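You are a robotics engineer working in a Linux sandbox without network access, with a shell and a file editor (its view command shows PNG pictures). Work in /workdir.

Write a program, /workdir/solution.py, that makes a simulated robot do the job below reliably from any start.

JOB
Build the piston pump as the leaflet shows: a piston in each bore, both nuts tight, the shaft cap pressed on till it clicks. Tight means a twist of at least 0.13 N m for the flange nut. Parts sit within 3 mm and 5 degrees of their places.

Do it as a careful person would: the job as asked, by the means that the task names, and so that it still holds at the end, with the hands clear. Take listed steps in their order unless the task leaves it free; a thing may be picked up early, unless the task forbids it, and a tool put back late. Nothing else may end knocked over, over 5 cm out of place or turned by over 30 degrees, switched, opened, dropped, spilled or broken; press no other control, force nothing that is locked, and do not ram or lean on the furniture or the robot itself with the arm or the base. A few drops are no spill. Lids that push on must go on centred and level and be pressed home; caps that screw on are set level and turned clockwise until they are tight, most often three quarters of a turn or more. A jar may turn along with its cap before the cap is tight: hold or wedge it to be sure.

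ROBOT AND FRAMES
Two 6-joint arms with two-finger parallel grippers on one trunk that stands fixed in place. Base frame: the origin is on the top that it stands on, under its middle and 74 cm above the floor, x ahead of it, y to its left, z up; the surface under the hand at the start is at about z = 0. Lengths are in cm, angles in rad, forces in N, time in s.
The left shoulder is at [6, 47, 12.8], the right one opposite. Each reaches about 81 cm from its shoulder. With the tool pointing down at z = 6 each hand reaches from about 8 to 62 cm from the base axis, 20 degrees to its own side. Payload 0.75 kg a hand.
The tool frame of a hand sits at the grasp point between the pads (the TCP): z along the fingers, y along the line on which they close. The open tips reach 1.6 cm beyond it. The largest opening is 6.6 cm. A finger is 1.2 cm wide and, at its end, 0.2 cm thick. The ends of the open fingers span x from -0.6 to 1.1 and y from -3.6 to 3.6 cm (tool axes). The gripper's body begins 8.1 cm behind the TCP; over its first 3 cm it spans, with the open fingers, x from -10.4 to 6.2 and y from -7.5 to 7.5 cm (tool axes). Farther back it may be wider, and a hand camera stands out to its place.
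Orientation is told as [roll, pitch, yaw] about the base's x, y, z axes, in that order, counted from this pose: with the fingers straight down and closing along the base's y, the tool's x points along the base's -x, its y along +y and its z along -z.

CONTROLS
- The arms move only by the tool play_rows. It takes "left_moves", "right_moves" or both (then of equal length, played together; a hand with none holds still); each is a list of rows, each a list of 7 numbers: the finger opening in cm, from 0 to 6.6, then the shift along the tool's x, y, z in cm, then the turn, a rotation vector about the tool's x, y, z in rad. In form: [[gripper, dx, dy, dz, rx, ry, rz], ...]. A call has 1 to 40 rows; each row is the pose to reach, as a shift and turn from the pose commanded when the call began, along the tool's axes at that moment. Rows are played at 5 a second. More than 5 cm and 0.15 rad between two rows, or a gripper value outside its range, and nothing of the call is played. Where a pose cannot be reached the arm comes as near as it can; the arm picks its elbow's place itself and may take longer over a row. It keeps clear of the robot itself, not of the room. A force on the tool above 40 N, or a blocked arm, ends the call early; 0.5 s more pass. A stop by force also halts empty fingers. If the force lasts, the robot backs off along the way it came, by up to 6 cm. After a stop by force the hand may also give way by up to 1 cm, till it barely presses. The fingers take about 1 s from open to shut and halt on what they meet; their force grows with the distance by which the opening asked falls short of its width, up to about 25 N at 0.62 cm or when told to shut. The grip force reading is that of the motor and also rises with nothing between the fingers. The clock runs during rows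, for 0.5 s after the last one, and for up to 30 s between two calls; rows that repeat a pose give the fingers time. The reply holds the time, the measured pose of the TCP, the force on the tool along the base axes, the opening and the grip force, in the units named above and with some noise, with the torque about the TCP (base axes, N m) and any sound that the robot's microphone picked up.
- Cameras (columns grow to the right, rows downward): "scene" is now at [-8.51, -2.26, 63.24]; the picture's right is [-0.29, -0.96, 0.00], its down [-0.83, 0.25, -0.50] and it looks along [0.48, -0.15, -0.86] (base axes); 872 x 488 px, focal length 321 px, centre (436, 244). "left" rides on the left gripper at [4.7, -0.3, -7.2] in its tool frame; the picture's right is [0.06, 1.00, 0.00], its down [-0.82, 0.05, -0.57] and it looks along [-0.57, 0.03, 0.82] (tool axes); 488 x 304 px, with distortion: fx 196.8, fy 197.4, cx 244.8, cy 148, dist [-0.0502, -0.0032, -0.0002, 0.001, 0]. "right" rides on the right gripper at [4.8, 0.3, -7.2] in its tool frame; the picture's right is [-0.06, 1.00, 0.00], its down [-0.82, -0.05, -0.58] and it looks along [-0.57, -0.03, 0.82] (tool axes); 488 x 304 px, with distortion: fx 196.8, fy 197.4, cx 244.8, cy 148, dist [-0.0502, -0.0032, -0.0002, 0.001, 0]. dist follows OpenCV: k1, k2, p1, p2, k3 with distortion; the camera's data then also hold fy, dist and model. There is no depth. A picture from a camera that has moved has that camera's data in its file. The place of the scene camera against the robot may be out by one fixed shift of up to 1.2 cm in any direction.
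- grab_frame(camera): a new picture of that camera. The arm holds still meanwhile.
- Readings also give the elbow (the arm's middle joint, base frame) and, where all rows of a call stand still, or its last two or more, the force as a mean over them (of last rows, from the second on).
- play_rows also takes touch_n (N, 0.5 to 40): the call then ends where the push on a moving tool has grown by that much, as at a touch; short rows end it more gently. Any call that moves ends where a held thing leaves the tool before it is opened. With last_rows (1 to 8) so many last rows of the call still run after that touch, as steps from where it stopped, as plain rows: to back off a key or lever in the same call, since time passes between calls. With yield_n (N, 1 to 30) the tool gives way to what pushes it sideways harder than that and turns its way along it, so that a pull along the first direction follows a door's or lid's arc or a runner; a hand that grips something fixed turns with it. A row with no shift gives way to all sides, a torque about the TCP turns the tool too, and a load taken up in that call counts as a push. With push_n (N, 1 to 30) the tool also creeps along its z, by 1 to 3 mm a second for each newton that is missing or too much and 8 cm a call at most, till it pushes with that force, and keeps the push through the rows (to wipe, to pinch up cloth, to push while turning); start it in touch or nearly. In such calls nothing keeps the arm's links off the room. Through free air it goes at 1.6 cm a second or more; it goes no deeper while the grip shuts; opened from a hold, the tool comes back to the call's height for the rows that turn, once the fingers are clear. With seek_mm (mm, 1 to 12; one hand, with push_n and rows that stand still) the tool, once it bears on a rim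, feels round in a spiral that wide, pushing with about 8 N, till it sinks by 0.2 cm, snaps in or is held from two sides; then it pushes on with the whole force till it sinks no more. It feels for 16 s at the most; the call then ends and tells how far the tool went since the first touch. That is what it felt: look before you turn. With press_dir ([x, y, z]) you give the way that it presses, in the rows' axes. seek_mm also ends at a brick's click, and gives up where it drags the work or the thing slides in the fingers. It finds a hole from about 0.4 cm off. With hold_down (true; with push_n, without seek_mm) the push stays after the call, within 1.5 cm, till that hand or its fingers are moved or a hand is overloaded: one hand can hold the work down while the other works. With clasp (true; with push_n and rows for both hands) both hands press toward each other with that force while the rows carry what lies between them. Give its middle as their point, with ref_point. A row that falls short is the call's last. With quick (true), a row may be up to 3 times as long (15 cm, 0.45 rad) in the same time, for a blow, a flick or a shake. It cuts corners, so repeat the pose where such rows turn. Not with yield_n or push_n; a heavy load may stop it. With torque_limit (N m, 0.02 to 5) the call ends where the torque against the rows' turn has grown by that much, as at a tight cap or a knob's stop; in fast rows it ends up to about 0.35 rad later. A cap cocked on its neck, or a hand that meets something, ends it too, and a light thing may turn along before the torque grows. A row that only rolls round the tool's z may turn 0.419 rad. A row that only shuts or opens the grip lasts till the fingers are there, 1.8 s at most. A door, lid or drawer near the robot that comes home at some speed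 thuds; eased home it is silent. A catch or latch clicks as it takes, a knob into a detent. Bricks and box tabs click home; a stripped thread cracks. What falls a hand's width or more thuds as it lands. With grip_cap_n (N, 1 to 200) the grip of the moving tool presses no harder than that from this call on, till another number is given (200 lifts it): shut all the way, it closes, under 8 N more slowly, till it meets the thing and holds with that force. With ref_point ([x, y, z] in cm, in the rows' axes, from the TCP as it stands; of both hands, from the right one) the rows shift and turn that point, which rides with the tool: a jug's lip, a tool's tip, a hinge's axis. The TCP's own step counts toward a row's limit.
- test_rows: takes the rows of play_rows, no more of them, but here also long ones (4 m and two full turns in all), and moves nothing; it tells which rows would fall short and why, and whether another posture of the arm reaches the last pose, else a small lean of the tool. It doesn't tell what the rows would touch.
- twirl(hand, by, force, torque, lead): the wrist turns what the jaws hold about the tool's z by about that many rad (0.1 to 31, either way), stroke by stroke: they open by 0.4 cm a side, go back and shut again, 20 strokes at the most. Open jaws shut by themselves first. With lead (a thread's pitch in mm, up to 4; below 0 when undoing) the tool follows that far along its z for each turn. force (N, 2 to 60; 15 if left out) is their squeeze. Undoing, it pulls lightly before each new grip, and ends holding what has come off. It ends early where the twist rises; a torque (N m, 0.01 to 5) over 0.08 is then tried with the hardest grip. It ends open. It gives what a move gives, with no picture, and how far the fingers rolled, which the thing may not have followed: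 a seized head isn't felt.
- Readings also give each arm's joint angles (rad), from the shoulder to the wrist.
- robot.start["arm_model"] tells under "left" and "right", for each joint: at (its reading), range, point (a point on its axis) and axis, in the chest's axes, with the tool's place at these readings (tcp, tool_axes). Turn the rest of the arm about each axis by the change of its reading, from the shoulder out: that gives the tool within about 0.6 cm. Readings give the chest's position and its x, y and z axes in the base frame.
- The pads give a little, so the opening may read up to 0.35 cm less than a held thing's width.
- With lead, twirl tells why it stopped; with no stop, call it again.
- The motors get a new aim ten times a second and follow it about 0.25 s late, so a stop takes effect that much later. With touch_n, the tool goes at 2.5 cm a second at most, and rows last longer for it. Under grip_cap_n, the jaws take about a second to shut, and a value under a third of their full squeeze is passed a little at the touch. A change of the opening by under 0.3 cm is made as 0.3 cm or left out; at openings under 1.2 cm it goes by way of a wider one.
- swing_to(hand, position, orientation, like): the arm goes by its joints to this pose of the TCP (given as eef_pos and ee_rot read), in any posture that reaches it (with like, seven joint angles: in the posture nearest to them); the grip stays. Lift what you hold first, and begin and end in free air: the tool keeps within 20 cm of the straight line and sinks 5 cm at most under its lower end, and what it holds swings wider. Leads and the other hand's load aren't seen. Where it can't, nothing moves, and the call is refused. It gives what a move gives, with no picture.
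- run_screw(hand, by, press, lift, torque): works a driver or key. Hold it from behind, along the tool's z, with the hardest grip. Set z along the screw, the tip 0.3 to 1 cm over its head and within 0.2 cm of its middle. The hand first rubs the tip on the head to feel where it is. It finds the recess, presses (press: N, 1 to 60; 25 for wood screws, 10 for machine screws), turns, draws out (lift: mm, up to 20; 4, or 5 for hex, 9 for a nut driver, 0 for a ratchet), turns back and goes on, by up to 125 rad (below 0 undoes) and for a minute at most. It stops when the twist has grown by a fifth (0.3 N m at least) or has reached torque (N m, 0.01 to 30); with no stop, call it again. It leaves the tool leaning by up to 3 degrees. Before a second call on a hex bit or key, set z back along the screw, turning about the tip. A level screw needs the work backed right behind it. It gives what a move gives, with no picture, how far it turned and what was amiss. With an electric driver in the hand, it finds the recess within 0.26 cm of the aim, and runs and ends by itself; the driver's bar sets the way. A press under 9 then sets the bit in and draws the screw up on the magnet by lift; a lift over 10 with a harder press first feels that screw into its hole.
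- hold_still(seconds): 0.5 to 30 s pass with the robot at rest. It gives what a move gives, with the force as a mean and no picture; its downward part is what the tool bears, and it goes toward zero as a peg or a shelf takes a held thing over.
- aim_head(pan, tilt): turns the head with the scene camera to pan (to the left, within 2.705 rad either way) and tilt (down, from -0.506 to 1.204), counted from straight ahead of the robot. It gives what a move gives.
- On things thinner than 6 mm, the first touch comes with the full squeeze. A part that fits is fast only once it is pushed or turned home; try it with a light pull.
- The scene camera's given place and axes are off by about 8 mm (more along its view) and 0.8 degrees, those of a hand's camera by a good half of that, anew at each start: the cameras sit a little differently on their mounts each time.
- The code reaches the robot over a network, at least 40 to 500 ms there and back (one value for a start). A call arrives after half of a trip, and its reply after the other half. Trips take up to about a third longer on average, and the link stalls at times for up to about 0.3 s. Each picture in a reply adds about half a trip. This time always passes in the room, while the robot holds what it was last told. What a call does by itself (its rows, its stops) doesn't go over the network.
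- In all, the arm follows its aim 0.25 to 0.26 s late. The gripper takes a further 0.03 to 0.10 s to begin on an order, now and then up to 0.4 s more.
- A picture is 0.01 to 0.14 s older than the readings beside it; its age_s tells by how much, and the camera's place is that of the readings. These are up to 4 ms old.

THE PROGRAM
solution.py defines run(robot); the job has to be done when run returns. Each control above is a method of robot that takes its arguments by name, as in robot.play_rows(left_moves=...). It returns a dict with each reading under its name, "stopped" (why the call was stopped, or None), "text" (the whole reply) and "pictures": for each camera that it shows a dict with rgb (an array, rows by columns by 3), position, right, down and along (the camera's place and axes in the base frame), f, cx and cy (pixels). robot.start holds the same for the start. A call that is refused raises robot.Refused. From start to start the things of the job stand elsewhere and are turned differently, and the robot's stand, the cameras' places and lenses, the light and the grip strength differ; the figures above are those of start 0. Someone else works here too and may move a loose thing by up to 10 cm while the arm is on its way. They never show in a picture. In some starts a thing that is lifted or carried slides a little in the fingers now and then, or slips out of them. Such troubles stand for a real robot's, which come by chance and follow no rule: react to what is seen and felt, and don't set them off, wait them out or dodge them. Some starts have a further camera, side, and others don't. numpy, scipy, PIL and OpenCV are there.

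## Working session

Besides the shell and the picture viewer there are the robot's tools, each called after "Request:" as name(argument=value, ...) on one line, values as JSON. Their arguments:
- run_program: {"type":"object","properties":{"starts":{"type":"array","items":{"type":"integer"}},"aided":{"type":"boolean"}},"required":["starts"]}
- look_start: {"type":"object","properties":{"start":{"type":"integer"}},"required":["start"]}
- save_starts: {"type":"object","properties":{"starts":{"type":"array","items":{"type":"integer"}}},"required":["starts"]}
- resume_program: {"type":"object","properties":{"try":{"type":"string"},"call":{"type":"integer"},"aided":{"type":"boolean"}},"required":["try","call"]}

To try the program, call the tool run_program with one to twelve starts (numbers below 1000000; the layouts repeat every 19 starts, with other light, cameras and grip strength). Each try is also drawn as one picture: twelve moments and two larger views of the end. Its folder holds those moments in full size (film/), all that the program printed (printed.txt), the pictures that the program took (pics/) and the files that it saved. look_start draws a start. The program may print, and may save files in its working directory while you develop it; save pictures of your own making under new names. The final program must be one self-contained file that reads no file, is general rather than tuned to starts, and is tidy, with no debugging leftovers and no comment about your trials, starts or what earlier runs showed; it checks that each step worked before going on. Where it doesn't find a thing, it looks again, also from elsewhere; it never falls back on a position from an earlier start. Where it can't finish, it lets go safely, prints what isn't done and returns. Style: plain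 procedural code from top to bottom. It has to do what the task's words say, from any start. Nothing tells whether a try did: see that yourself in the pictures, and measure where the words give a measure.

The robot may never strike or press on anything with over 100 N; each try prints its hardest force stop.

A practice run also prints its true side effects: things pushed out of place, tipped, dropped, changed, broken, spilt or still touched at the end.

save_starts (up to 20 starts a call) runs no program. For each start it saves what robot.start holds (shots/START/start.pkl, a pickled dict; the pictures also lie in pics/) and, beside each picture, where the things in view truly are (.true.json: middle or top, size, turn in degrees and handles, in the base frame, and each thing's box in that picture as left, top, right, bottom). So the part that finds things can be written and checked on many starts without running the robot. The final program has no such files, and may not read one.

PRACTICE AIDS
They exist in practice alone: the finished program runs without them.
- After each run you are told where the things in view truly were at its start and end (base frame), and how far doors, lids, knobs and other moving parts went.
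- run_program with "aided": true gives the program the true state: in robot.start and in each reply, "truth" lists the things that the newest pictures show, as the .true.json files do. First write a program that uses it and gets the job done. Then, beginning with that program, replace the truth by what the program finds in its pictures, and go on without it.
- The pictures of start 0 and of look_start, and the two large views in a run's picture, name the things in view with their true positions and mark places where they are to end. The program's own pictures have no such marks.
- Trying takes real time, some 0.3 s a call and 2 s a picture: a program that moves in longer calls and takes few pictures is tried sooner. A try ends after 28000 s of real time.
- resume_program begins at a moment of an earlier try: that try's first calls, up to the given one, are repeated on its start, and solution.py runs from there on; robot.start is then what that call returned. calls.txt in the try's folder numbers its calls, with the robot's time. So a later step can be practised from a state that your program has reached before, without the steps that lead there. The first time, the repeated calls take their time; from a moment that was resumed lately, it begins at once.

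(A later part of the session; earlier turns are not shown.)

```bash
cd /workdir/dev; cat src/e_plan.py src/f_search.py
```

```text
# ---------------------------------------------------------------- planning grips and ways

TIP = np.array([0.37, 0, 1.63])
TILTS = (0, 0.15, 0.3, 0.45, 0.6)
RIGHTING_TILTS = (-0.7, 0.85, -0.85, 1.0)
SAFE_HEIGHT = 12.5


def grid(xs, ys, zs):
    return np.stack(np.meshgrid(xs, ys, zs), -1).reshape(-1, 3)


def hull_points(opening):
    """Points all over the gripper, in the tool's frame."""
    points = [grid(np.linspace(-3, 3, 5), np.linspace(-7.5, 7.5, 13), (-8.1, -11)),
              grid((-10.8, -8, -5.5), (-2.5, 0, 2.5), (-10.2, -12.5, -15)), grid((6.6, 4), (-1.5, 1.5), (-7.2, -10)),
              grid((-3, 3), (-3, 3), (-14, -17, -20, -23))]
    for back in (0, 0.5, 1, 1.7, 2.5, 3.3, 4.2, 5.2, 6.2, 7.4, 8.6):
        across = np.linspace(max(-0.122 - 0.366 * back, -2.5), 0.875 + 0.197 * back, 3 + int(back / 2))
        for side in (1, -1):
            points.append(grid(across, side * (opening / 2 + np.array([0.1 * back, 0.21 + 0.44 * back])), (TIP[2] - back,)))
    return np.vstack(points)


def obstacles(without=()):
    """The solids of all things that stand in the room, with the table and the robot's own column and feet."""
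    names = [name for name in BODIES if name not in without and BODIES[name]['parent'] not in HANDS]
    fixed = solid([(0, 0, 1, 0)]) + rod(5.5, 0, 3) + rod(3.5, 0, 70, -1)
    for arm in ARMS.values():
        fixed += rod(10.5, 0, 5, *arm['shoulder'][:2])
    return np.concatenate([pieces_of(fixed, 'solid'), solids_of(names, np.eye(4))])


def clearance(points, solids):
    middle = points.mean(0)
    near = (solids[..., :3] @ middle - solids[..., 3]).max(1) < norm(points - middle, axis=1).max() + 4
    solids = solids[near].astype(np.float32)
    gaps = points.astype(np.float32) @ solids[..., :3].reshape(-1, 3).T - solids[..., 3].ravel()
    return gaps.reshape(len(points), -1, FACES).max(2).min(initial=4)


def arm_clearance(hand, q):
    """How far the forearm stays from the leaflet, the only thing that is tall enough to be in its way."""
    if 'leaflet' not in BODIES:
        return 4
    points = links(hand, q)[1]
    return clearance(np.linspace(points[2], points[3], 8), solids_of(['leaflet'], np.eye(4)) + (0, 0, 0, 3))


def is_lying(pose):
    return lean_of(pose) > 1


def grip_on(name, source, spin, tilt):
    """The tool's pose in the frame of the part that it grips. The fingertips stay off the table."""
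    pinch, depth = part_of(name).pinch, part_of(name).depth
    if is_lying(source):
        pinch, depth = LYING[kind_of(name)][1], 0.4
    elif name not in STATE['stock']:
        depth = min(depth, pinch - 0.08)
    if kind_of(name) == 'nut':
        spin += TURN / 12
    return tool_pose((0, 0, pinch), spin, tilt) @ frame((0, 0, depth) - TIP)


def awkwardness(hand, tool, rise, points, solids):
    """The cost of working at a pose and straight above it: infinite if it is out of reach or something is in the way."""
    postures = [motor_angles(hand, raised(tool, height)) for height in (0, rise)]
    if not all(in_range(q, 0.06) for q in postures) or abs(tool[2, 1]) > 0.1:
        return np.inf
    gap = min(clearance(moved(raised(tool, height), points), solids) for height in (0, rise / 2, rise))
    cramped = clearance(moved(tool, points[points[:, 2] < -2]), solids)
    if gap < -0.05 or min(arm_clearance(hand, q) for q in postures) < 0.5:
        return np.inf
    return (4 * max(0, 0.5 - gap) + 2 * max(0, 1.5 - cramped) + 3 * max(0, 1.0 - postures[1][2])
            + 0.15 * postures[0][5] ** 2 + 0.3 * abs(postures[0][3]))


def plan_move(name, source, goal, rise):
    """The best hand and grip to take a part from one pose to another. Gives the cost, hand, grip and the turned goal."""
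    part = part_of(name)
    solids, points = obstacles([name]), hull_points(part.opening)
    spins = np.arange(ROUND) * TURN / ROUND
    turns = np.subtract.outer(np.arange(ROUND), np.arange(ROUND)) % (ROUND // part.symmetry)
    # A nut is held by its flats, and the housing so that its ears do not hide the base from the camera.
    liking = {'nut': np.where(np.arange(ROUND) % 7, np.inf, 0), 'housing': 0.8 * np.abs(np.cos(spins))}.get(kind_of(name), 0 * spins)
    best = np.inf, None, None, None
    for tilt in RIGHTING_TILTS if is_lying(source) else TILTS:
        for hand in HANDS if best[0] > 2 * abs(tilt) else ():
            grips = [grip_on(name, source, spin, tilt) for spin in spins]
            taking = [cost if cost == np.inf else cost + awkwardness(hand, source @ grip, 4.0, points, solids)
                      for cost, grip in zip(liking, grips)]
            if min(taking) < best[0]:
                putting = [awkwardness(hand, goal @ grip, rise, points, solids) for grip in grips]
                costs = np.where((turns == 0) | (kind_of(name) == 'nut'), np.add.outer(taking, putting), np.inf) + 2 * abs(tilt)
                take, put = np.unravel_index(costs.argmin(), costs.shape)
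                if costs[take, put] < best[0]:
                    best = costs[take, put], hand, grips[take], goal @ upright(yaw=spins[put] - spins[take])
    return best


def within_reach(hand, tool):
    """Joint angles for a pose; where it is too far or too high, with the fingers tilted away from the shoulder."""
    across = np.array([*polar(1, bearing_from(hand, tool[:3, 3]) - TURN / 4), 0])
    for tilt in np.arange(0, 1.2, 0.05):
        q = motor_angles(hand, frame(tool[:3, 3], across * tilt) @ frame(-tool[:3, 3]) @ tool)
        if in_range(q, 0.08):
            break
    return np.clip(q, LOWEST + 0.08, HIGHEST - 0.08)


def through(postures):
    legs = [np.linspace(a, b, 2 + int(np.abs(b - a).max() / 0.04))[1:] for a, b in zip(postures, postures[1:])]
    return np.vstack([postures[0], *legs])


def way_to(hand, tool):
    """The lowest way to a pose that is clear of everything. A long way also passes over all that may have been moved."""
    arm = ARMS[hand]
    points, solids = hull_points(max(arm['opening'], arm['width'])), obstacles()
    if arm['held']:
        points = np.vstack([points, moved(BODIES[arm['held']]['pose'], edges_of(arm['held'], np.array([99, 0, 0]))[::3, :3])])
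    ends = pose_of(hand), tool
    lowest = 0 if norm((ends[0] - tool)[:2, 3]) < 5 else SAFE_HEIGHT + moved(tool, np.zeros(3))[2] - moved(tool, points)[:, 2].min()
    ways = []
    for height in [lowest] + [height for height in (12, 16, 20, 25, 31, 38, 45) if height > lowest]:
        for pull in (0, 0.35):
            vias = []
            for end in ends:
                inward = (arm['shoulder'] - end[:3, 3]) * (1, 1, 0) * pull * (range_from(hand, end[:3, 3]) > 34)
                high = raised(end, max(0, height - end[2, 3]))
                vias.append([within_reach(hand, high), within_reach(hand, frame(inward) @ high)])
            path = through([arm['q'], *vias[0], *vias[1][::-1], within_reach(hand, tool)])
            tools = [true_tool(hand, q) for q in path]
            away = [min(norm(pose[:3, 3] - end[:3, 3]) for end in ends) for pose in tools]
            spare = min(min(clearance(moved(pose, points), solids), arm_clearance(hand, q)) - min(2.0, 0.3 * distance)
                        for pose, q, distance in zip(tools, path, away))
            if spare > 0:
                return path
            ways.append((spare, path))
    return max(ways, key=lambda way: way[0])[1]


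def travel(hand, tool):
    """Goes from one pose in free air to another, after the other arm has made room."""
    arm, other = ARMS[hand], HANDS[hand == 'left']
    if STATE['busy'] == other:
        park(other)
    STATE['busy'] = hand
    for _ in range(3):
        if not arm['in step']:
            get_in_step(hand)
        path = way_to(hand, tool)
        follow(hand, timed(hand, path, 3.0))
        if norm((true_tool(hand, path[-1]) - pose_of(hand))[:3, 3]) < 1.8:
            return
        arm['in step'] = False
        slide(hand, raised(pose_of(hand), 2))


def park(hand):
    travel(hand, tool_pose(ARMS[hand]['shoulder'] * (1, 1, 0) + (26, 0, 36), 0))
    STATE['busy'] = None


# ---------------------------------------------------------------- fine moves
# Small moves stick and jerk. A dive from above, with shoulder, elbow and wrist all sliding, misses its aim by much the
# same amount each time, so the miss is learned and trimmed away. After a dive the arm creeps on downward, smoothly.

def miss(hand, goal, point):
    """How far a point that rides with the tool is from where the goal would have it."""
    return moved(goal, point) - moved(pose_of(hand), point)


def lift_angles(hand, q, point):
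    """The change of the joints that lifts a point of the tool straight up by 1 cm."""
    tool, points, axes = links(hand, q)
    motion = np.cross(axes, moved(tool, point) - points)
    change = np.array([0, -0.6, -1, 0, 0, 0])
    change[[0, 4]] = np.linalg.solve(motion[[0, 4], :2].T, -(change @ motion)[:2])
    return change / (change @ motion)[2]


def use_trim(hand, *place):
    """Goes on with the trim that was learned at this place."""
    arm = ARMS[hand]
    arm['trim'] = arm['trims'].setdefault(place, {'angles': np.zeros(6), 'dives': 0})
    arm['trim']['dives'] = min(arm['trim']['dives'], 2)


def dive(hand, goal, point, height=2.2, learn=True):
    """Comes down onto a pose from this height above it."""
    arm, end = ARMS[hand], motor_angles(hand, goal)
    trim, lift = arm['trim'], lift_angles(hand, end, point)
    way = np.where(np.abs(lift) > 0.001, np.sign(lift), 0).astype(int)
    up, down = leads(hand, end)[[1 + way, 1 - way], np.arange(6)] + trim['angles']
    top = end + height * lift
    rising = timed(hand, straight(hand, pose_of(hand), true_tool(hand, top)), 1.3)
    falling = np.linspace(top, end, 2 + int(max(1, height / 0.8)))
    reply = send(hand, [*(rising + up), top + up, *(falling + down)])
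    if learn and not reply['stopped']:
        trim['dives'] += 1
        trim['angles'] = np.clip(trim['angles'] + (end - arm['q']) / min(trim['dives'], 3), -0.03, 0.03)


def line_up(hand, goal, point, tolerance, height=2.2):
    """Dives onto a pose again and again until a point of the tool is where it should be."""
    for attempt in range(7):
        dive(hand, goal, point, height)
        if norm(miss(hand, goal, point) * (1, 1, 0.5)) < tolerance * (1 + attempt / 5):
            return True
    return False


def lower(hand, goal, speed=0.6):
    """Goes on straight down to a pose."""
    return follow(hand, timed(hand, straight(hand, pose_of(hand), goal), speed), ARMS[hand]['trim']['angles'])


def push_down(hand, goal, point, overshoot):
    """Goes down to a pose in steps and makes up for the arm's lag. The soft arm pushes with some 9 N for each cm that
    it is asked to go beyond what stops it, so the overshoot limits the force. Gives the height that is left."""
    aside, lag, height, clicks = np.zeros(3), 0, -miss(hand, goal, point)[2], STATE['clicks']
    for _ in range(30):
        wanted = max(0, height - 0.8)
        depth = min(overshoot, height - wanted + lag)
        reply = lower(hand, frame(aside) @ raised(goal, height - depth), 0.4)
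        off = miss(hand, goal, point)
        gained, height = height + off[2], -off[2]
        if height < 0.03 or depth == overshoot and gained < 0.05 or reply['stopped'] or STATE['clicks'] > clicks:
            break
        aside = np.clip(aside + 0.6 * off * (gained > 0.1), -0.3, 0.3) * (1, 1, 0)
        lag = np.clip(lag + 0.6 * (height - wanted) + 0.2 * (wanted == 0), 0, overshoot)
    return height


def wait(seconds):
    return note(STATE['robot'].hold_still(seconds=seconds))


# ---------------------------------------------------------------- looking round

# Places to look from: distance from the shoulder, and angle toward the middle.
LOOKOUTS = ((24, 15), (24, 55), (24, 90), (40, 62), (42, 38), (42, 14))
MORE_LOOKOUTS = ((38, 85), (30, 115), (30, -20), (52, 55), (54, 25))
HIGH = 36


def lookout(hand, distance, degrees, height=HIGH):
    shoulder = ARMS[hand]['shoulder']
    heading = -np.sign(shoulder[1]) * np.radians(degrees)
    position = (*shoulder[:2] + polar(min(distance, 42), heading), height)
    return tool_pose(position, heading, np.clip((distance - 30) / 45, 0, 0.55))


def look_at(point, height, other_hand=False):
    """Takes a picture of a place from above, as a rule with the nearer hand."""
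    hand = sorted(HANDS, key=lambda hand: range_from(hand, point))[other_hand]
    degrees = -np.sign(ARMS[hand]['shoulder'][1]) * np.degrees(bearing_from(hand, point))
    distance = range_from(hand, point)
    travel(hand, lookout(hand, max(20, distance - 4 - 0.25 * max(0, distance - 34)), np.clip(degrees, -130, 130), height))
    return look(hand)


def views_round(point):
    """Pictures of a place and its surroundings, and then of all the table."""
    for offset in ((0, 0), (9, 0), (-9, 0), (0, 12), (0, -12)) if point is not None else ():
        yield look_at(point + (*offset, 0), 27)
    for hand in sorted(HANDS, key=lambda hand: hand != STATE['busy']):
        for place in MORE_LOOKOUTS + LOOKOUTS:
            travel(hand, lookout(hand, *place))
            yield look(hand)


def fallen_guesses(view, name, resting):
    """Where on the table a part may lie that rests in this way, judged by the edges that it shows from above."""
    eye = moved(inv(resting), np.array([0, 0, 50]))
    edges = edges_of(name, eye)
    edges = edges[~hidden(edges[:, :3], eye, np.array(pieces_of(shape_of(name), 'solid')), 0.08, -0.01)]
    edges = np.c_[moved(resting, edges[:, :3]), edges[:, 3:] @ resting[:3, :3].T][::1 + len(edges) // 45]
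    busy = cv2.blur((norm(view['fields'][0], axis=2) > 0.5).astype(np.float32), (15, 15))[::2, ::2] > 0.15
    points = on_plane(view, 2 * np.argwhere(busy)[:, ::-1], 0.6)
    eye = pose_of(view['camera'])[:3, 3]
    points = points[in_work_area(points) & (norm(points - eye, axis=1) < 55)]
    points = points[~hidden(points + (0, 0, 0.7), eye, obstacles()[1:], 0, 0)] if len(points) else points
    turns = np.arange(0, TURN, TURN / 28) if is_lying(resting) else [0]
    spots = np.array([(x, y, 0, yaw) for x, y, _ in points for yaw in turns]).reshape(-1, 4)
    scores = np.concatenate([[]] + [agreement(view, edges, spots[k:k + 8000], 1.0) for k in range(0, len(spots), 8000)])
    guesses = []
    while len(guesses) < 12 and scores.max(initial=0) > 0.2:
        spot = spots[scores.argmax()]
        scores[norm(spots[:, :2] - spot[:2], axis=1) < 2] = 0
        flips = (0, np.pi) if is_lying(resting) else np.arange(0, TURN / part_of(name).symmetry, 0.2)
        guesses += [upright(*spot[:3], spot[3] + flip) @ resting for flip in flips]
    return guesses


def enter_fallen(name, pose):
    """Enters a part that lies on the table or on something low."""
    place_body(name, None, pose, np.full(6, 1e-3))
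    loosen(name, (0.5, 0.5, 0.15, 0.03, 0.03, 0.12), inv(pose) @ upright(*moved(pose, np.array([0, 0, part_of(name).height / 2]))))


def hunt(view, name):
    """Looks for a part that has fallen, and makes sure of it from close by."""
    resting = [np.eye(4)] if kind_of(name) not in LYING else [LYING[kind_of(name)][0]]
    results = []
    for pose in [guess for rest in resting for guess in fallen_guesses(view, name, rest)]:
        enter_fallen(name, pose)
        found = best_fit(view, name)
        if found['merit'] > 0.45 and found['share'] > 0.6:
            results.append((found['merit'], camera_of(view) @ found['pose']))
        drop_body(name)
    if not results:
        return False
    enter_fallen(name, max(results, key=lambda result: result[0])[1])
    view = look_at(pose_of(name)[:3, 3], 16)
    survey(view)
    if not fit(view, name, 0.5):
        drop_body(name)
    return name in BODIES


def try_place(view, name, parent, pose, doubt):
    """Enters a part at a place if the picture clearly shows it there."""
    if parent in BODIES:
        place_body(name, parent, pose, doubt)
        if visible_edges(view, name)[1] < 0.3 or not fit(view, name, 0.58):
            drop_body(name)
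    return name in BODIES


def rack_of(name):
    return next((rack for rack, parts in RACKS.items() if name in parts), None)


def find(name):
    """Finds a thing that is missing: one that was not seen yet, was moved, or has fallen."""
    rack, tried = rack_of(name), []
    for view in views_round(STATE['last_seen'].get(name)):
        leads = survey(view)
        for lead in leads if name not in BODIES and (name in STATE['stock'] and rack not in BODIES or name == 'base') else ():
            if all(norm(lead - other) > 6 for other in tried):
                tried.append(lead)
                view = look_at(lead, 30)
                survey(view)
        if name in BODIES:
            return
        if rack in BODIES and try_place(view, name, rack, frame(RACKS[rack][name]), IN_RACK * np.array([2, 2, 2, 4, 4, 4])):
            STATE['stock'].add(name)
            return
        if rack and (rack in BODIES or name not in STATE['stock']) and hunt(view, name):
            STATE['stock'].discard(name)
            return
    raise Stuck(f'the {name} was not found')


def look_round():
    """Finds the base, the racks, the loose parts and the leaflet."""
    views, leads = [], []
    for hand in HANDS:
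        fit(view_of(hand, STATE['robot'].start['pictures'][hand]), hand + ' fingers')
        start = pose_of(hand)
        rising = [within_reach(hand, raised(start, height)) for height in np.linspace(0, max(1, HIGH - start[2, 3]), 6)[1:]]
        follow(hand, timed(hand, through([ARMS[hand]['q'], *rising, motor_angles(hand, lookout(hand, 26, 0))]), 3.0))
        get_in_step(hand)
    for hand in HANDS:
        for place in LOOKOUTS:
            follow(hand, timed(hand, through([ARMS[hand]['q'], motor_angles(hand, lookout(hand, *place))]), 3.0))
            views.append(look(hand))
            leads += survey(views[-1])
        follow(hand, timed(hand, through([ARMS[hand]['q'], motor_angles(hand, lookout(hand, 26, 0))]), 3.0))
    if 'base' not in BODIES:
        find('base')
        views.append(look_at(pose_of('base')[:3, 3], 30))
    face_base(views)
    find_leaflet(views)
    for lead in leads:
        if not set(PAINTED) <= set(BODIES) and not near_known(lead, PAINTED, 12):
            survey(look_at(lead, 30))
```

```bash
cd /workdir/dev; cat src/g_work.py src/h_special.py src/i_main.py
```

```text
# ---------------------------------------------------------------- taking and putting

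IN_GRIP = np.array([0.05, 0.03, 0.06, 0.012, 0.03, 0.015])
SLIPPED = np.array([0.3, 0.03, 0.5, 0.02, 0.2, 0.06])
IN_PLACE = np.array([0.05, 0.05, 0.03, 0.008, 0.008, 0.03])
ASKEW = np.array([0.25, 0.25, 0.4, 0.08, 0.08, 0.1])
PLAY = {'shaft': (0.5, 0.5, 1, 2.5, 2.5, 1), 'piston': (1.5, 1.5, 2, 8, 8, 0.1), 'nut': (1, 1, 2, 3, 3, 3)}
TIGHT_FITS = ('collar', 'piston', 'shaft', 'bearing', 'cap')
# A place for a part: what carries it, its pose on that, and the height over it at which it meets the first rim.
Seat = namedtuple('Seat', 'carrier pose gate')


def resting_pose(name):
    pose = pose_of(name)
    return pose if lean_of(pose) > 0.12 else levelled(pose)


def seat_pose(seat):
    return levelled(pose_of(seat.carrier)) @ seat.pose


def off_seat(name, seat):
    return inv(seat.pose) @ relative(name, seat.carrier)[0]


def on_pump(name):
    return name in BODIES and BODIES[name]['parent'] in ('base', 'barrel')


def refit_round(view, seat):
    """Fits what carries a seat, and on the pump also the parts that guide the next ones."""
    if seat.carrier in RACKS:
        track(view, seat.carrier, NUDGED)
    else:
        for name in ['base'] + [name for name in ('retainer', 'barrel', 'shaft', 'housing') if on_pump(name)]:
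            fit(view, name, 0.5)


def loosen_pump():
    for name in filter(on_pump, ('retainer', 'barrel', 'shaft')):
        loosen(name, IN_PLACE * (0.5, 0.5, 0, 0.5, 0.5, 2 if name == 'retainer' else 0.5))


def check_place(hand, name):
    """Makes sure that a part still stands where it was seen."""
    view, parent = look(hand), BODIES[name]['parent']
    fit(view, hand + ' fingers')
    if parent in RACKS and visible_edges(view, parent)[1] > 0.2 and not track(view, parent, NUDGED):
        raise Mishap(parent)
    if not track(view, name, NUDGED * (0.4 if parent else 1)):
        raise Mishap(name)


def check_hold(name, share, seat=None):
    """Sees how a part sits in the fingers, and where it is against its seat."""
    view = look(BODIES[name]['parent'])
    pads = inv(BODIES[name]['pose']) @ frame(TIP - (0, 0, part_of(name).depth))
    loosen(name, IN_GRIP * share, pads)
    seen = track(view, name, SLIPPED, pads)
    if seat:
        refit_round(view, seat)
    return seen


def take(name, hand, grip):
    arm, part = ARMS[hand], part_of(name)

    def above(height):
        return raised(resting_pose(name) @ grip, height)
    clear = 1.3 if is_lying(pose_of(name)) else part.height - part.pinch + part.depth
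    arm['opening'] = part.opening
    travel(hand, above(max(clear + 3.2, SAFE_HEIGHT - moved(above(0), TIP)[2])))
    check_place(hand, name)
    use_trim(hand, 'take', BODIES[name]['parent'] or name)
    dive(hand, above(clear + 1.0), TIP)
    check_place(hand, name)
    line_up(hand, above(0.08), TIP, 0.11, max(2.2, clear + 1))
    set_grip(hand, 0)
    if abs(arm['width'] + 0.1 - part.width) > 0.3:
        raise Mishap(name)
    held = inv(pose_of(hand)) @ pose_of(name)
    place_body(name, hand, frame((0, -moved(held, np.array([0, 0, part.pinch]))[1], 0)) @ held, np.zeros(6))
    arm['held'] = name
    STATE['stock'].discard(name)
    slide(hand, raised(pose_of(hand), 4.0), 1.0)
    check_hold(name, 1)


def aim(name, seat, height):
    """The tool's pose that holds a part this high over its seat, in line with what guides it there."""
    pose = raised(seat_pose(seat), height)
    if seat.carrier == 'barrel' and on_pump('shaft'):
        shaft = pose_of('shaft')
        pose[:2, 3] = (shaft[:3, 3] + shaft[:3, 2] * min(10.8, pose[2, 3] - shaft[2, 3]))[:2]
    elif seat.carrier == 'barrel' and kind_of(name) == 'piston':
        holes = moved(pose_of('retainer'), np.array([(*polar(BORE_CIRCLE, k * TURN / 7), 0.4) for k in range(7)]))
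        pose[:2, 3] += 0.7 * (holes[norm(holes - pose[:3, 3], axis=1).argmin()] - pose[:3, 3])[:2]
    return pose @ inv(BODIES[name]['pose'])


def foot_of(name):
    return BODIES[name]['pose'][:3, 3]


def retainer_tilt(name):
    """The retainer rocks on its collar under the lightest touch, so its tilt tells when a piston bears on it."""
    view, cov = look(BODIES[name]['parent']), STATE['cov'].copy()
    x, y = relative(name, 'retainer')[0][:2, 3]
    pivot = upright(yaw=np.arctan2(y, x)) @ upright(1.49)
    loosen('retainer', (0.04, 0.04, 0.005, 0.02, 0.1, 0.03), pivot)
    found = best_fit(view, 'retainer')
    STATE['cov'] = cov
    if found['merit'] < 0.4:
        return 1.0
    return twist(inv(relative('retainer', view['camera'])[0] @ pivot) @ found['pose'] @ pivot)[4]


def stand_piston(name, seat):
    """Sets a piston's foot into the mouth of its hole. The arm's own creep does the last millimetres."""
    hand, goal = BODIES[name]['parent'], aim(name, seat, 0)
    outward = np.array([*polar(0.2, bearing_from(hand, goal[:3, 3])), 1])
    line_up(hand, frame(0.3 * outward) @ goal, foot_of(name), 0.055)
    for _ in range(10):
        height = -miss(hand, goal, foot_of(name))[2]
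        if height < -0.06 or height < 0.14 and retainer_tilt(name) > 0.03:
            break
        wait(np.clip((height - 0.1) * 20, 1, 4))


def insert(name, seat):
    """Lines a part up over the first rim on its way, dives through it and goes on down to the seat."""
    hand = BODIES[name]['parent']
    overshoot = 3.2 if kind_of(name) in TIGHT_FITS and seat.carrier == 'barrel' else 1.2
    for attempt in range(4):
        offset = frame((*polar(0.09 * np.sqrt(attempt), 2.4 * attempt), 0))
        line_up(hand, offset @ aim(name, seat, seat.gate + 0.3), foot_of(name), 0.07 if seat.gate else 0.3)
        dive(hand, offset @ aim(name, seat, max(seat.gate - 0.6, 0.05)), foot_of(name), learn=False)
        if off_seat(name, seat)[2, 3] > 0.2:
            push_down(hand, aim(name, seat, 0.1), foot_of(name), overshoot)
        check_hold(name, 0.5)
        if off_seat(name, seat)[2, 3] < 0.35 and lean_of(off_seat(name, seat)) < 0.15:
            return
        slide(hand, aim(name, seat, seat.gate + 0.8), 1.0)
        if not ARMS[hand]['in step']:
            get_in_step(hand)
        loosen_pump()
        check_hold(name, 1, seat)
    raise Stuck(f'the {name} does not go on')


def let_go(hand, opening, rise):
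    ARMS[hand]['held'] = None
    set_grip(hand, opening)
    slide(hand, raised(pose_of(hand), rise), 1.0)


def headroom(name, seat):
    """How high over its seat a part has to come in: the housing passes over the whole shaft."""
    return 12.4 if name == 'housing' and seat.carrier else seat.gate


def put(name, seat):
    hand, entry = BODIES[name]['parent'], headroom(name, seat)
    travel(hand, aim(name, seat, entry + 3.0))
    check_hold(name, 0.25, seat)
    use_trim(hand, 'put', kind_of(name), seat.carrier)
    dive(hand, aim(name, seat, entry + 0.9), foot_of(name))
    check_hold(name, 0 if kind_of(name) == 'piston' else 0.25, seat)
    if entry > seat.gate:
        lower(hand, aim(name, seat, seat.gate + 1.0), 0.6)
        check_hold(name, 0.25, seat)
    if kind_of(name) == 'piston' and seat.gate < 0.5:
        stand_piston(name, seat)
    else:
        insert(name, seat)
    doubt = IN_PLACE * PLAY.get(kind_of(name), 1) if seat.carrier else (0.3, 0.3, 0.02, 0.002, 0.002, 0.05)
    place_body(name, seat.carrier, seat.pose, doubt)
    part = part_of(name)
    let_go(hand, part.opening, max(3.0, part.height - part.pinch + 3, entry + 1.5 if seat.gate > 4.5 else 0))
    loosen_pump()
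    view = look(hand)
    if seat.carrier:
        fit(view, 'base' if on_pump(name) else seat.carrier, 0.5)
    if not track(view, name, ASKEW):
        raise Mishap(name)
    refit_round(view, seat)


def carry(name, seat):
    """Takes a part to a seat with one hand, if one can reach both. Tells whether it could."""
    cost, hand, grip, goal = plan_move(name, resting_pose(name), seat_pose(seat), headroom(name, seat) + 2.6)
    if cost < np.inf:
        take(name, hand, grip)
        put(name, seat._replace(pose=inv(levelled(pose_of(seat.carrier))) @ goal))
    return cost < np.inf


def free_spots(name):
    """Places on the table with room round them, those that are nearest to both arms first."""
    solids = obstacles([name])[1:]
    spots = [spot for spot in grid(np.arange(14, 51, 4), np.arange(-32, 33, 4), (0,))
             if clearance(spot + grid((-4, 0, 4), (-4, 0, 4), (1, 5)), solids) > 2]
    return [upright(*spot) for spot in sorted(spots, key=lambda spot: max(range_from(hand, spot) for hand in HANDS))]


def hand_over(name, seat):
    """Sets a part down on the table, at the place from which it is taken on to its seat most easily."""
    ways = []
    for spot in free_spots(name)[:40]:
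        cost = plan_move(name, spot, seat_pose(seat), headroom(name, seat) + 2.6)[0]
        cost += plan_move(name, resting_pose(name), spot, 2.6)[0] if cost < np.inf else 0
        ways += [(cost, spot)] if cost < np.inf else []
        if len(ways) == 6:
            break
    if not ways:
        raise Stuck(f'the {name} is out of reach')
    carry(name, Seat(None, min(ways, key=lambda way: way[0])[1], 0))


def recover(name):
    """Gets the hand clear after a mishap, and forgets the thing that it happened to."""
    hand = STATE['busy']
    lose(name)
    let_go(hand, max(ARMS[hand]['opening'], min(OPEN, ARMS[hand]['width'] + 1.2)), 4.0)
    loosen_pump()


def is_seated(name, seat):
    off = off_seat(name, seat)
    return on_pump(name) and norm(off[:2, 3]) < 0.4 and off[2, 3] < 0.3 and lean_of(off) < (0.25 if kind_of(name) == 'piston' else 0.09)


def install(name, seat):
    """Brings a part to its seat, from wherever it is or gets to."""
    for _ in range(10):
        try:
            if name not in BODIES:
                find(name)
            if is_seated(name, seat):
                return
            if is_lying(pose_of(name)):
                rack = rack_of(name)
                if rack not in BODIES or not carry(name, Seat(rack, frame(RACKS[rack][name]), 1.8 if rack == 'piston rack' else 2.8)):
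                    raise Stuck(f'the {name} lies out of reach')
            elif not carry(name, seat):
                hand_over(name, seat)
        except Mishap as mishap:
            recover(mishap.args[0])
    raise Stuck(f'the {name} does not stay in place')


# ---------------------------------------------------------------- pistons, nuts and cap

PISTON_HOME = 1.1
THREAD = 0.9
STROKE = TURN / 6
DROP_PER_STROKE = 0.025
TIGHT = 0.21
ROLL = np.eye(6)[5]


def easiest(choices, rise, opening, without):
    """Of several lists of tool poses, the one that is easiest for one of the hands, with that hand."""
    solids, points = obstacles(without), hull_points(opening)
    costs = [(max(awkwardness(hand, tool, rise, points, solids) for tool in tools) + 4 * lean_of(tools[0] @ POINTING_DOWN)
              + 0.5 * (hand != STATE['busy']), hand, tools) for hand in HANDS for tools in choices]
    cost, hand, tools = min(costs, key=lambda choice: choice[0])
    if cost == np.inf:
        raise Stuck(f'the {without[0]} is out of reach')
    return hand, tools


def top_of(name):
    return moved(pose_of(name), np.array([0, 0, part_of(name).height]))


def press(names, level, check):
    """Presses one or two parts down with the fingertips until their tops are at this level over the base."""
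    tops = np.array([top_of(name) for name in names])
    across = tops[-1] - tops[0]
    headings = np.arctan2(across[1], across[0]) + TURN / 4 + np.arange(0, TURN, TURN / (2 if len(names) == 2 else 16))
    opening = max(0.3, norm(across) - 0.25)
    hand, (tool,) = easiest([[tool_pose(tops.mean(0) + (0, 0, 0.3), heading, tilt) @ frame(-TIP)] for heading in headings
                             for tilt in TILTS], 3.0, opening, names)
    tips = TIP + (0.4 * (lean_of(tool @ POINTING_DOWN) > 0.1), 0, 0.1)

    def over(points, height):
        pose = tool.copy()
        pose[:3, 3] = (*points.mean(0)[:2], points[:, 2].max() + height) - tool[:3, :3] @ tips
        return pose
    ARMS[hand]['opening'] = opening
    travel(hand, over(tops, 3.2))
    use_trim(hand, 'press', kind_of(names[0]))
    dive(hand, over(tops, 1.2), tips)
    check(look(hand))
    line_up(hand, over(np.array([top_of(name) for name in names]), 0.4), tips, 0.1)
    homes = np.array([moved(levelled(pose_of(name)), np.zeros(3)) if kind_of(name) == 'piston' else top_of(name) for name in names])
    homes[:, 2] = pose_of('base')[2, 3] + level
    left = push_down(hand, over(homes, 0), tips, 3.4)
    slide(hand, raised(pose_of(hand), 3.0), 1.0)
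    loosen_pump()
    return left


def bore(number, height):
    return upright(*polar(BORE_CIRCLE, number * TURN / 7), height)


def check_bores(view, pistons):
    """Sees how high each of these pistons stands in its bore."""
    refit_round(view, Seat('barrel', None, 0))
    for name, number in pistons.items():
        results = []
        for height in (PISTON_HOME, 2.0, 3.0, 4.0, 5.05):
            doubt = IN_PLACE * (1, 1, 8, 1, 1, 0.1) if height < 4.5 else IN_PLACE * PLAY['piston']
            place_body(name, 'barrel', bore(number, height), doubt)
            results.append((best_fit(view, name)['merit'], height, doubt))
        _, height, doubt = max(results, key=lambda result: result[0])
        place_body(name, 'barrel', bore(number, height), doubt)
        if not fit(view, name, 0.48):
            raise Mishap(name)


def fit_pistons(numbers):
    """The pistons are a push fit, and the loose retainer tips if one is pushed into it alone. So the first two are
    stood on opposite holes and pressed in together; they then hold the retainer for the others."""
    pistons = {f'piston {number + 1}': number for number in numbers}
    height = 5.1 if len(numbers) == 2 else 2.9
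    for _ in range(5):
        for name, number in pistons.items():
            if not on_pump(name):
                install(name, Seat('barrel', bore(number, height), 5.4 - height))
        try:
            press(list(pistons), 4.6 + PISTON_HOME + 4.7, lambda view: check_bores(view, pistons))
            check_bores(look(STATE['busy']), pistons)
        except Mishap as mishap:
            recover(mishap.args[0])
            continue
        if all(BODIES[name]['pose'][2, 3] < PISTON_HOME + 0.3 for name in pistons):
            return
    raise Stuck('a piston does not go home')


def is_tight(hand, end):
    """Turns on in small steps until the twist stays high, or the nut's corners begin to force the jaws apart."""
    arm, twists, width = ARMS[hand], [0, 0], part_of('nut').width
    while arm['command'][5] < end + 0.3:
        reply = send(hand, [arm['command'] + 0.03 * ROLL] * 2)
        twists.append(abs(np.dot(reply[hand + '_wrist_torque'], pose_of(hand)[:3, 2])))
        width = min(width, arm['width'])
        if min(twists[-3:]) > TIGHT or arm['width'] > width + 0.045:
            return np.mean(twists[-3:]) > 0.16
        if len(twists) > 6 and np.mean(twists[-4:]) < 0.09:
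            break
    return False


def run_nut(name, hand, first, angle):
    """Screws the gripped nut down by rolling the wrist to and fro, and tells whether it got tight."""
    arm, tips = ARMS[hand], TIP * (0, 0, 1)
    lag = np.array([0, 0, -0.2])

    def stroke_start():
        q = motor_angles(hand, frame(lag) @ raised(pose_of('base') @ first, BODIES[name]['pose'][2, 3]))
        return q + (leads(hand, q)[1] + arm['trim']['angles']) * (1 - ROLL)
    start = stroke_start()
    send(hand, [start + angle * ROLL])
    for _ in range(45):
        low = BODIES[name]['pose'][2, 3] < 5.4
        angles = np.linspace(angle, STROKE, 2 + int((STROKE - angle) / (0.1 if low else 0.22)))[1:]
        reply = send(hand, [start + turned * ROLL for turned in angles], torque_limit=0.13)
        if reply['stopped'] and is_tight(hand, start[5] + STROKE):
            return True
        if reply['stopped'] or abs(arm['width'] + 0.05 - part_of(name).width) > 0.2:
            return False
        BODIES[name]['pose'][2, 3] = max(5.2, BODIES[name]['pose'][2, 3] - DROP_PER_STROKE)
        lag = np.clip(lag + 0.4 * miss(hand, raised(pose_of('base') @ first, BODIES[name]['pose'][2, 3]), tips), -0.7, 0.7)
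        end, start, angle = arm['command'], stroke_start(), 0
        send(hand, [end, start + STROKE * ROLL, start, start, start], [2.6] * 6)
    return False


def check_nut(hand, name):
    view = look(hand)
    refit_round(view, Seat('base', None, 0))
    loosen(name, (0.03, 0.03, 0.03, 0.005, 0.005, 0.25))
    if not track(view, name, (0.05, 0.05, 0.4, 0.02, 0.02, 0.2)):
        raise Mishap(name)


def tighten(name, side):
    """The fingers have room for a sixth of a turn only, facing the housing and leaning a little away from it."""
    first = tool_pose((side * STUD, 0, 0.4), np.pi * (side > 0), 0.08) @ frame(-TIP * (0, 0, 1), (0, 0, -STROKE / 2))

    def above(height, angle):
        return raised(pose_of('base') @ first, BODIES[name]['pose'][2, 3] + height) @ upright(yaw=angle)
    hand, _ = easiest([[above(0, 0), above(0, STROKE)]], 4.0, 2.6, [name])
    ARMS[hand]['opening'] = 2.8
    travel(hand, above(4.0, STROKE / 2))
    check_nut(hand, name)
    angle = (-yaw_of(BODIES[name]['pose']) + 0.08) % STROKE - 0.08
    use_trim(hand, 'turn', name)
    dive(hand, above(1.8, angle), TIP)
    line_up(hand, above(0.05, angle), TIP, 0.12)
    set_grip(hand, 0)
    tight = run_nut(name, hand, first, angle)
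    BODIES[name]['pose'] = upright(side * STUD, 0, BODIES[name]['pose'][2, 3], yaw_of(relative(hand, 'base')[0]) + STROKE / 2)
    let_go(hand, 2.8, 3.5)
    check_nut(hand, name)
    return tight and BODIES[name]['pose'][2, 3] < 5.6


def fit_nut(name, side):
    for _ in range(6):
        if not on_pump(name):
            install(name, Seat('base', upright(side * STUD, 0, 5.2 + THREAD), 7.0 - 5.2 - THREAD))
        try:
            if tighten(name, side):
                return
        except Mishap as mishap:
            recover(mishap.args[0])
    raise Stuck(f'{name} does not get tight')


def fit_cap():
    clicks = STATE['clicks']
    install('cap', Seat('barrel', upright(z=CAP_HEIGHT), 11.8 - CAP_HEIGHT))
    for _ in range(3):
        if STATE['clicks'] > clicks:
            return
        press(['cap'], 4.6 + CAP_HEIGHT + 1.0, lambda view: track(view, 'cap', ASKEW))
    if STATE['clicks'] == clicks:
        raise Stuck('the cap does not click')


CAP_HEIGHT = 10.6


# ---------------------------------------------------------------- the job

def nearer_stud():
    """The side of the base whose stud is nearer to the nuts."""
    return 1 if 'nut 1' not in BODIES or relative('nut 1', 'base')[0][0, 3] > 0 else -1


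def fit_nuts():
    side = nearer_stud()
    fit_nut('nut 1', side)
    fit_nut('nut 2', -side)


STEPS = [
    ('valve plate', install, 'valve plate', Seat('base', upright(z=4.0), 1.6)),
    ('barrel', install, 'barrel', Seat('base', upright(z=4.6), 1.0)),
    ('collar', install, 'collar', Seat('barrel', upright(z=4.0), 1.0)),
    ('retainer', install, 'retainer', Seat('barrel', upright(z=4.9), 0.5)),
    *[(f'piston in bore {numbers[0] + 1}', fit_pistons, numbers) for numbers in ((0, 3), (5,), (1,), (4,), (6,), (2,))],
    ('shaft', install, 'shaft', Seat('barrel', upright(z=1.0), 4.4)),
    ('thrust plate', install, 'thrust plate', Seat('barrel', upright(z=5.85), 5.95)),
    ('bearing', install, 'bearing', Seat('barrel', upright(z=6.4), 5.4)),
    ('housing', install, 'housing', Seat('base', upright(z=4.0), 7.0)),
    ('nuts', fit_nuts),
    ('cap', fit_cap),
]
```

Request:
resume_program(try="042_start0", call=553)

```text
start 0: the program ran to its end; ended at 1607 s after 306 calls; force stops 0; side effects: none; picture: runs/049_start0/film.png
truly, at the start (base frame, cm): valve plate middle [43.1, 32.2, 2.7], turned -99.0 degrees; cylinder barrel middle [9.4, -13.6, 2.5], turned -91.0 degrees; guide collar middle [19.4, -20.8, 1.9], turned -91.0 degrees; retainer plate middle [41.8, 23.8, 2.6], turned -99.0 degrees; piston middle [5.6, 26.7, 3.6], turned -106.0 degrees; piston middle [4.5, 22.9, 3.6], turned -106.0 degrees; piston middle [3.4, 19.0, 3.6], turned -106.0 degrees; piston middle [2.3, 15.2, 3.6], turned -106.0 degrees; piston middle [8.9, 23.7, 3.6], turned -106.0 degrees; piston middle [7.8, 19.9, 3.6], turned -106.0 degrees; piston middle [6.7, 16.0, 3.6], turned -106.0 degrees; drive shaft middle [19.2, -31.8, 6.6], turned -91.0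 degrees; thrust plate middle [40.5, 15.4, 2.7], turned -99.0 degrees; shaft bearing middle [19.1, -26.3, 1.8], turned -91.0 degrees; pump housing middle [31.3, -31.8, 4.9], turned -99.0 degrees; flange nut middle [14.6, -20.7, 1.9], turned -91.0 degrees
truly, at the end (base frame, cm): piston middle [6.7, 16.1, 3.6], turned -93.0 degrees; drive shaft middle [23.5, 0.1, 11.0], turned -71.0 degrees; pump housing middle [23.5, 0.1, 8.9], turned -90.0 degrees; flange nut middle [23.5, -6.8, 5.9], turned -85.0 degrees; flange nut middle [23.5, 6.8, 5.9], turned -51.0 degrees; shaft cap middle [23.5, 0.1, 15.8], turned -77.0 degrees; piston holder middle [5.9, 20.5, 1.5], turned -106.0 degrees; shaft holder middle [17.1, -26.3, 2.0], turned -92.0 degrees; plate holder middle [41.8, 24.0, 1.4], turned -99.0 degrees; leaflet middle [61.1, 0.7, 13.3], turned -95.0 degrees
553 DESYNC right [ 0.   -0.09  0.15  0.   -0.12 -0.  ]
830 TEXT heard: snap
859 EXC cap Stuck('the cap does not click') [('steps', 1812), ('fit_cap', 1742)]
```

```bash
cd /workdir/runs/049_start0; grep -v '^    S ' trace.txt | cut -c1-200 | tail -130
```

```text
    fit nut 2        0.60/1.00 [-0.02  0.02 -0.02  0.    0.01 -0.39]
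    fit nut 2        0.61/1.00 [-0.06  0.04 -0.07  0.01  0.03 -0.39]
  nut [-6.77 -0.03  5.38 -0.02  0.    2.77]
  TIGHT False
  travel 784 left [23.11  6.01 11.4 ] miss [ 0.12 -0.36  1.14] t 1456.0
  look 785 left
    fit base         0.69/0.31 [0.01 0.02 0.   0.   0.   0.  ]
    fit housing      0.68/0.51 [ 0.01 -0.01 -0.02  0.    0.    0.  ]
    fit nut 2        0.72/1.00 [ 0.01  0.    0.   -0.    0.01  0.  ]
    fit nut 2        0.74/1.00 [-0.01 -0.01  0.01 -0.01  0.03  0.  ]
  nut [-6.78 -0.03  5.37 -0.04  0.01  2.77]
    dive 786 [-0.8  0.4 -0.2] rot [4. 4. 1.] n 3 trim [  7. -16.  -8. -11.   6.   1.]
    dive 787 [-0.6  0.6 -0.8] rot [-5. -0. -2.] n 4 trim [  7. -16.  -8. -12.   5.   2.]
  grip 788 0 -> width 1.62 force 25.3
STOPPED 794 stopped in row 6 (left hand): the torque grew by the amount asked; the commanded pose is n
  grip 800 2.8 -> width 2.84 force 0.1
  look 802 left
    fit base         0.70/0.32 [ 0.03  0.05  0.02  0.   -0.    0.  ]
    fit housing      0.65/0.53 [ 0.01 -0.01 -0.02  0.    0.    0.  ]
    fit nut 2        0.68/1.00 [0.02 0.04 0.01 0.02 0.01 0.08]
    fit nut 2        0.71/1.00 [0.01 0.06 0.03 0.04 0.02 0.08]
  nut [-6.8  -0.04  5.33  0.01 -0.02 -2.48]
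  TIGHT True
== checkpoint s14 call 802 t 1489.2 cpu 9
STEP 15 cap
TAKE cap right tilt 0.15 [ 13.96 -31.67   1.2 ]
  travel 804 left [32. 47. 36.] miss [ 0.07 -0.15  0.11] t 1496.6
  travel 805 right [ 14.12 -31.51  14.17] miss [-0.08  0.03 -0.13] t 1500.2
  look 806 right
    fit right fingers 0.91/1.00 [ 0.  0. -0. -0. -0. -0.]
    fit shaft rack   0.78/0.86 [ 0.03  0.04 -0.1  -0.   -0.   -0.  ]
    fit shaft rack   0.80/0.86 [ 0.03  0.04 -0.11 -0.   -0.01 -0.01]
    fit cap          0.86/1.00 [-0.01 -0.02 -0.02 -0.01 -0.   -0.  ]
    fit cap          0.84/1.00 [-0.   -0.02 -0.02 -0.01 -0.    0.  ]
    dive 807 [ 0.3 -0.3  0.2] rot [ 1. -7.  1.] n 3 trim [ 2. -1.  5. -3. -5.  6.]
  look 808 right
    fit right fingers 0.87/1.00 [ 0.  0. -0. -0. -0. -0.]
    fit shaft rack   0.83/0.63 [-0.04  0.04 -0.03  0.    0.    0.  ]
    fit shaft rack   0.84/0.63 [-0.04  0.04 -0.03  0.    0.    0.  ]
    fit cap          0.83/1.00 [ 0.02 -0.   -0.   -0.01 -0.01  0.  ]
    fit cap          0.83/1.00 [ 0.02 -0.   -0.   -0.01 -0.01  0.  ]
    dive 809 [0.3 0.2 0. ] rot [ 2. -3. -1.] n 4 trim [ 3. -2.  6. -4. -7.  8.]
  grip 810 0 -> width 2.05 force 25.2
  look 812 right
    fit cap          0.75/0.93 [-0.01  0.03  0.   -0.02 -0.02 -0.  ]
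    fit cap          0.75/0.93 [ 0.    0.03 -0.   -0.02 -0.03  0.  ]
  hold True [-0.53 -0.02 -2.27 -0.23  0.09 -2.39]
PUT cap barrel [ 0.02  0.01 10.6   0.    0.   -1.5 ]
  travel 813 right [23.2  -0.73 21.77] miss [ 0.21  0.15 -0.14] t 1515.6
  look 814 right
    fit cap          0.70/0.88 [-0.    0.   -0.01 -0.01 -0.   -0.  ]
    fit cap          0.73/0.88 [-0.03  0.   -0.05 -0.02  0.01 -0.02]
    fit base         0.68/0.17 [-0.02  0.05 -0.12  0.   -0.   -0.  ]
    fit shaft        0.70/0.37 [-0.04  0.04 -0.03  0.   -0.01 -0.24]
    fit housing      0.63/0.63 [-0.02  0.01  0.02  0.    0.   -0.  ]
  hold True [-0.53 -0.01 -2.28 -0.23  0.1  -2.39]
    dive 815 [-0.   0.4  2.5] rot [-7. -2. -2.] n 1 trim [ 2.  6. -0. -6.  1.  5.]
  look 816 right
    fit cap          0.58/0.88 [ 0.04 -0.04 -0.1  -0.    0.   -0.  ]
    fit cap          0.78/0.88 [ 0.   -0.02 -0.17 -0.01  0.01 -0.01]
    fit base         0.69/0.16 [-0.04  0.01 -0.04  0.    0.    0.  ]
    fit housing      0.58/0.61 [-0.02  0.02  0.04  0.    0.   -0.  ]
  hold True [-0.57 -0.   -2.45 -0.23  0.11 -2.39]
    dive 817 [ 0.5 -0.1  0.6] rot [1. 5. 1.] n 2 trim [ 1.  5.  2. -3.  0.  3.]
    dive 818 [-0.3  1.2  0.1] rot [-0. -2. -1.] n 2 trim [ 1.  5.  2. -3.  0.  3.]
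    lower 819 [23.2  -0.69 17.74] lag [-0.6 -0.5 -1.1] [-0.1, 0.6, 2.9]
  pushed 819 left -0.11 [-0.6 -0.5 -1.1]
  look 820 right
    fit cap          0.72/0.90 [ 0.02 -0.    0.02 -0.   -0.   -0.  ]
    fit cap          0.74/0.90 [ 0.02 -0.01  0.04 -0.   -0.   -0.  ]
  hold True [-0.58 -0.01 -2.42 -0.23  0.11 -2.39]
  grip 821 3.2 -> width 3.15 force 0.0
  look 823 right
    fit base         0.69/0.20 [-0.02  0.02 -0.07  0.   -0.   -0.  ]
    fit cap          0.71/1.00 [-0.   -0.15 -0.14  0.   -0.01  0.01]
    fit cap          0.77/1.00 [-0.03 -0.12 -0.31 -0.01 -0.03 -0.1 ]
    fit base         0.67/0.21 [-0.01  0.01 -0.01 -0.   -0.    0.  ]
    fit housing      0.63/0.57 [-0.03  0.01  0.04  0.   -0.   -0.  ]
  rests cap [ 0.02 -0.05 -0.07 -0.   -0.01  0.  ]
PRESS ['cap']
  travel 824 right [23.27 -0.37 22.08] miss [ 0.06  0.08 -0.15] t 1532.7
    dive 825 [-0.6  0.1  2.4] rot [-7. -1.  1.] n 1 trim [ 1.  8. -4. -3.  2. -0.]
  look 826 right
    fit cap          0.80/0.90 [-0.01  0.05 -0.09  0.   -0.01  0.  ]
    fit cap          0.85/0.90 [-0.04  0.08 -0.19 -0.   -0.01 -0.13]
    dive 827 [0.4 0.1 0.4] rot [-3.  0. -1.] n 2 trim [ 1.  8. -4. -4.  3.  0.]
    lower 828 [23.33 -0.2  18.87] lag [1.9 0.1 3.6] [3.1, 7.1, 10.4]
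    lower 829 [23.32 -0.44 18.85] lag [ 0.9 -0.7 10. ] [2.0, 8.4, 8.1]
!! TEXT heard: snap
    lower 830 [23.3  -0.23 18.73] lag [ 3.   0.3 13.7] [0.6, 0.1, 18.0]
    lower 831 [23.34 -0.27 18.74] lag [ 4.1 -0.1 18. ] [1.8, 5.1, 23.2]
    lower 832 [23.37 -0.26 18.74] lag [ 4.5 -0.3 24.2] [2.6, 4.7, 26.5]
    lower 833 [23.36 -0.26 18.74] lag [ 4.7 -0.3 30.3] [-0.1, -3.1, 28.4]
    lower 834 [23.36 -0.25 18.74] lag [ 4.8 -0.2 34.3] [-0.5, -0.2, 35.8]
  pushed 834 left 0.69 [ 2.6 -0.4  6.9]
  pressed 0.69
PRESS ['cap']
  travel 836 right [23.28 -0.36 22.07] miss [ 0.08  0.08 -0.22] t 1558.0
    dive 837 [ 0.6  0.1 -0.5] rot [ 2. -1. -1.] n 3 trim [ 1.  7. -2. -4.  2.  0.]
  look 838 right
    fit cap          0.73/0.88 [ 0.03  0.02 -0.12 -0.    0.   -0.  ]
    fit cap          0.80/0.88 [-0.02  0.05 -0.36 -0.02 -0.01  0.07]
    dive 839 [0.1 0.4 0.6] rot [-2.  3. -2.] n 4 trim [ 1.  7. -2. -3.  3.  1.]
    lower 840 [23.35 -0.21 18.75] lag [2.  0.2 2.4] [1.8, 6.1, 14.7]
    lower 841 [23.21 -0.43 18.73] lag [0.8 0.7 8.5] [4.6, 8.0, 8.3]
    lower 842 [23.33 -0.28 18.74] lag [ 2.8  0.2 14.8] [1.3, 5.6, 21.9]
    lower 843 [23.32 -0.27 18.74] lag [ 3.1  0.3 21. ] [1.3, 2.2, 24.3]
    lower 844 [23.28 -0.24 18.75] lag [ 3.4  0.8 27.3] [-0.8, 1.3, 30.7]
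    lower 845 [23.28 -0.27 18.71] lag [ 3.3  0.7 33.1] [-1.7, 0.0, 37.4]
    lower 846 [23.28 -0.27 18.71] lag [ 3.4  0.6 34.2] [-2.0, 0.3, 38.6]
  pushed 846 left 0.65 [2.4 0.5 6.5]
  pressed 0.65
PRESS ['cap']
  travel 848 right [23.29 -0.38 22.05] miss [ 0.14  0.07 -0.18] t 1583.0
    dive 849 [ 0.4  0.2 -0.6] rot [ 0. -0. -5.] n 3 trim [ 1.  7. -2. -4.  3.  2.]
  look 850 right
    fit cap          0.73/0.88 [-0.01  0.03 -0.13 -0.01 -0.01 -0.  ]
    fit cap          0.80/0.88 [-0.05  0.06 -0.31 -0.02 -0.01  0.09]
    dive 851 [-0.1  0.9  0.8] rot [-1. -3. -4.] n 4 trim [ 1.  7. -1. -5.  2.  3.]
    lower 852 [23.42 -0.26 18.75] lag [ 1.2 -0.7  2.3] [2.6, 7.3, 9.6]
    lower 853 [23.34 -0.41 18.76] lag [ 0.4 -0.8  8.7] [3.3, 8.0, 7.7]
    lower 854 [23.37 -0.29 18.73] lag [ 1.9 -0.6 14.8] [0.5, 1.0, 19.5]
    lower 855 [23.38 -0.28 18.74] lag [ 2.2 -0.8 21. ] [0.7, -1.0, 26.2]
    lower 856 [23.38 -0.29 18.74] lag [ 2.3 -0.7 27.2] [-2.1, -6.3, 25.5]
    lower 857 [23.37 -0.3  18.72] lag [ 2.3 -0.7 33.2] [-1.2, -7.3, 31.6]
    lower 858 [23.38 -0.29 18.72] lag [ 2.5 -0.7 34.2] [-0.1, -2.2, 37.0]
  pushed 858 left 0.67 [ 1.8 -0.3  6.7]
  pressed 0.67
!! EXC cap Stuck('the cap does not click') [('steps', 1812), ('fit_cap', 1742)]
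== checkpoint end call 859 t 1606.3 cpu 14
```

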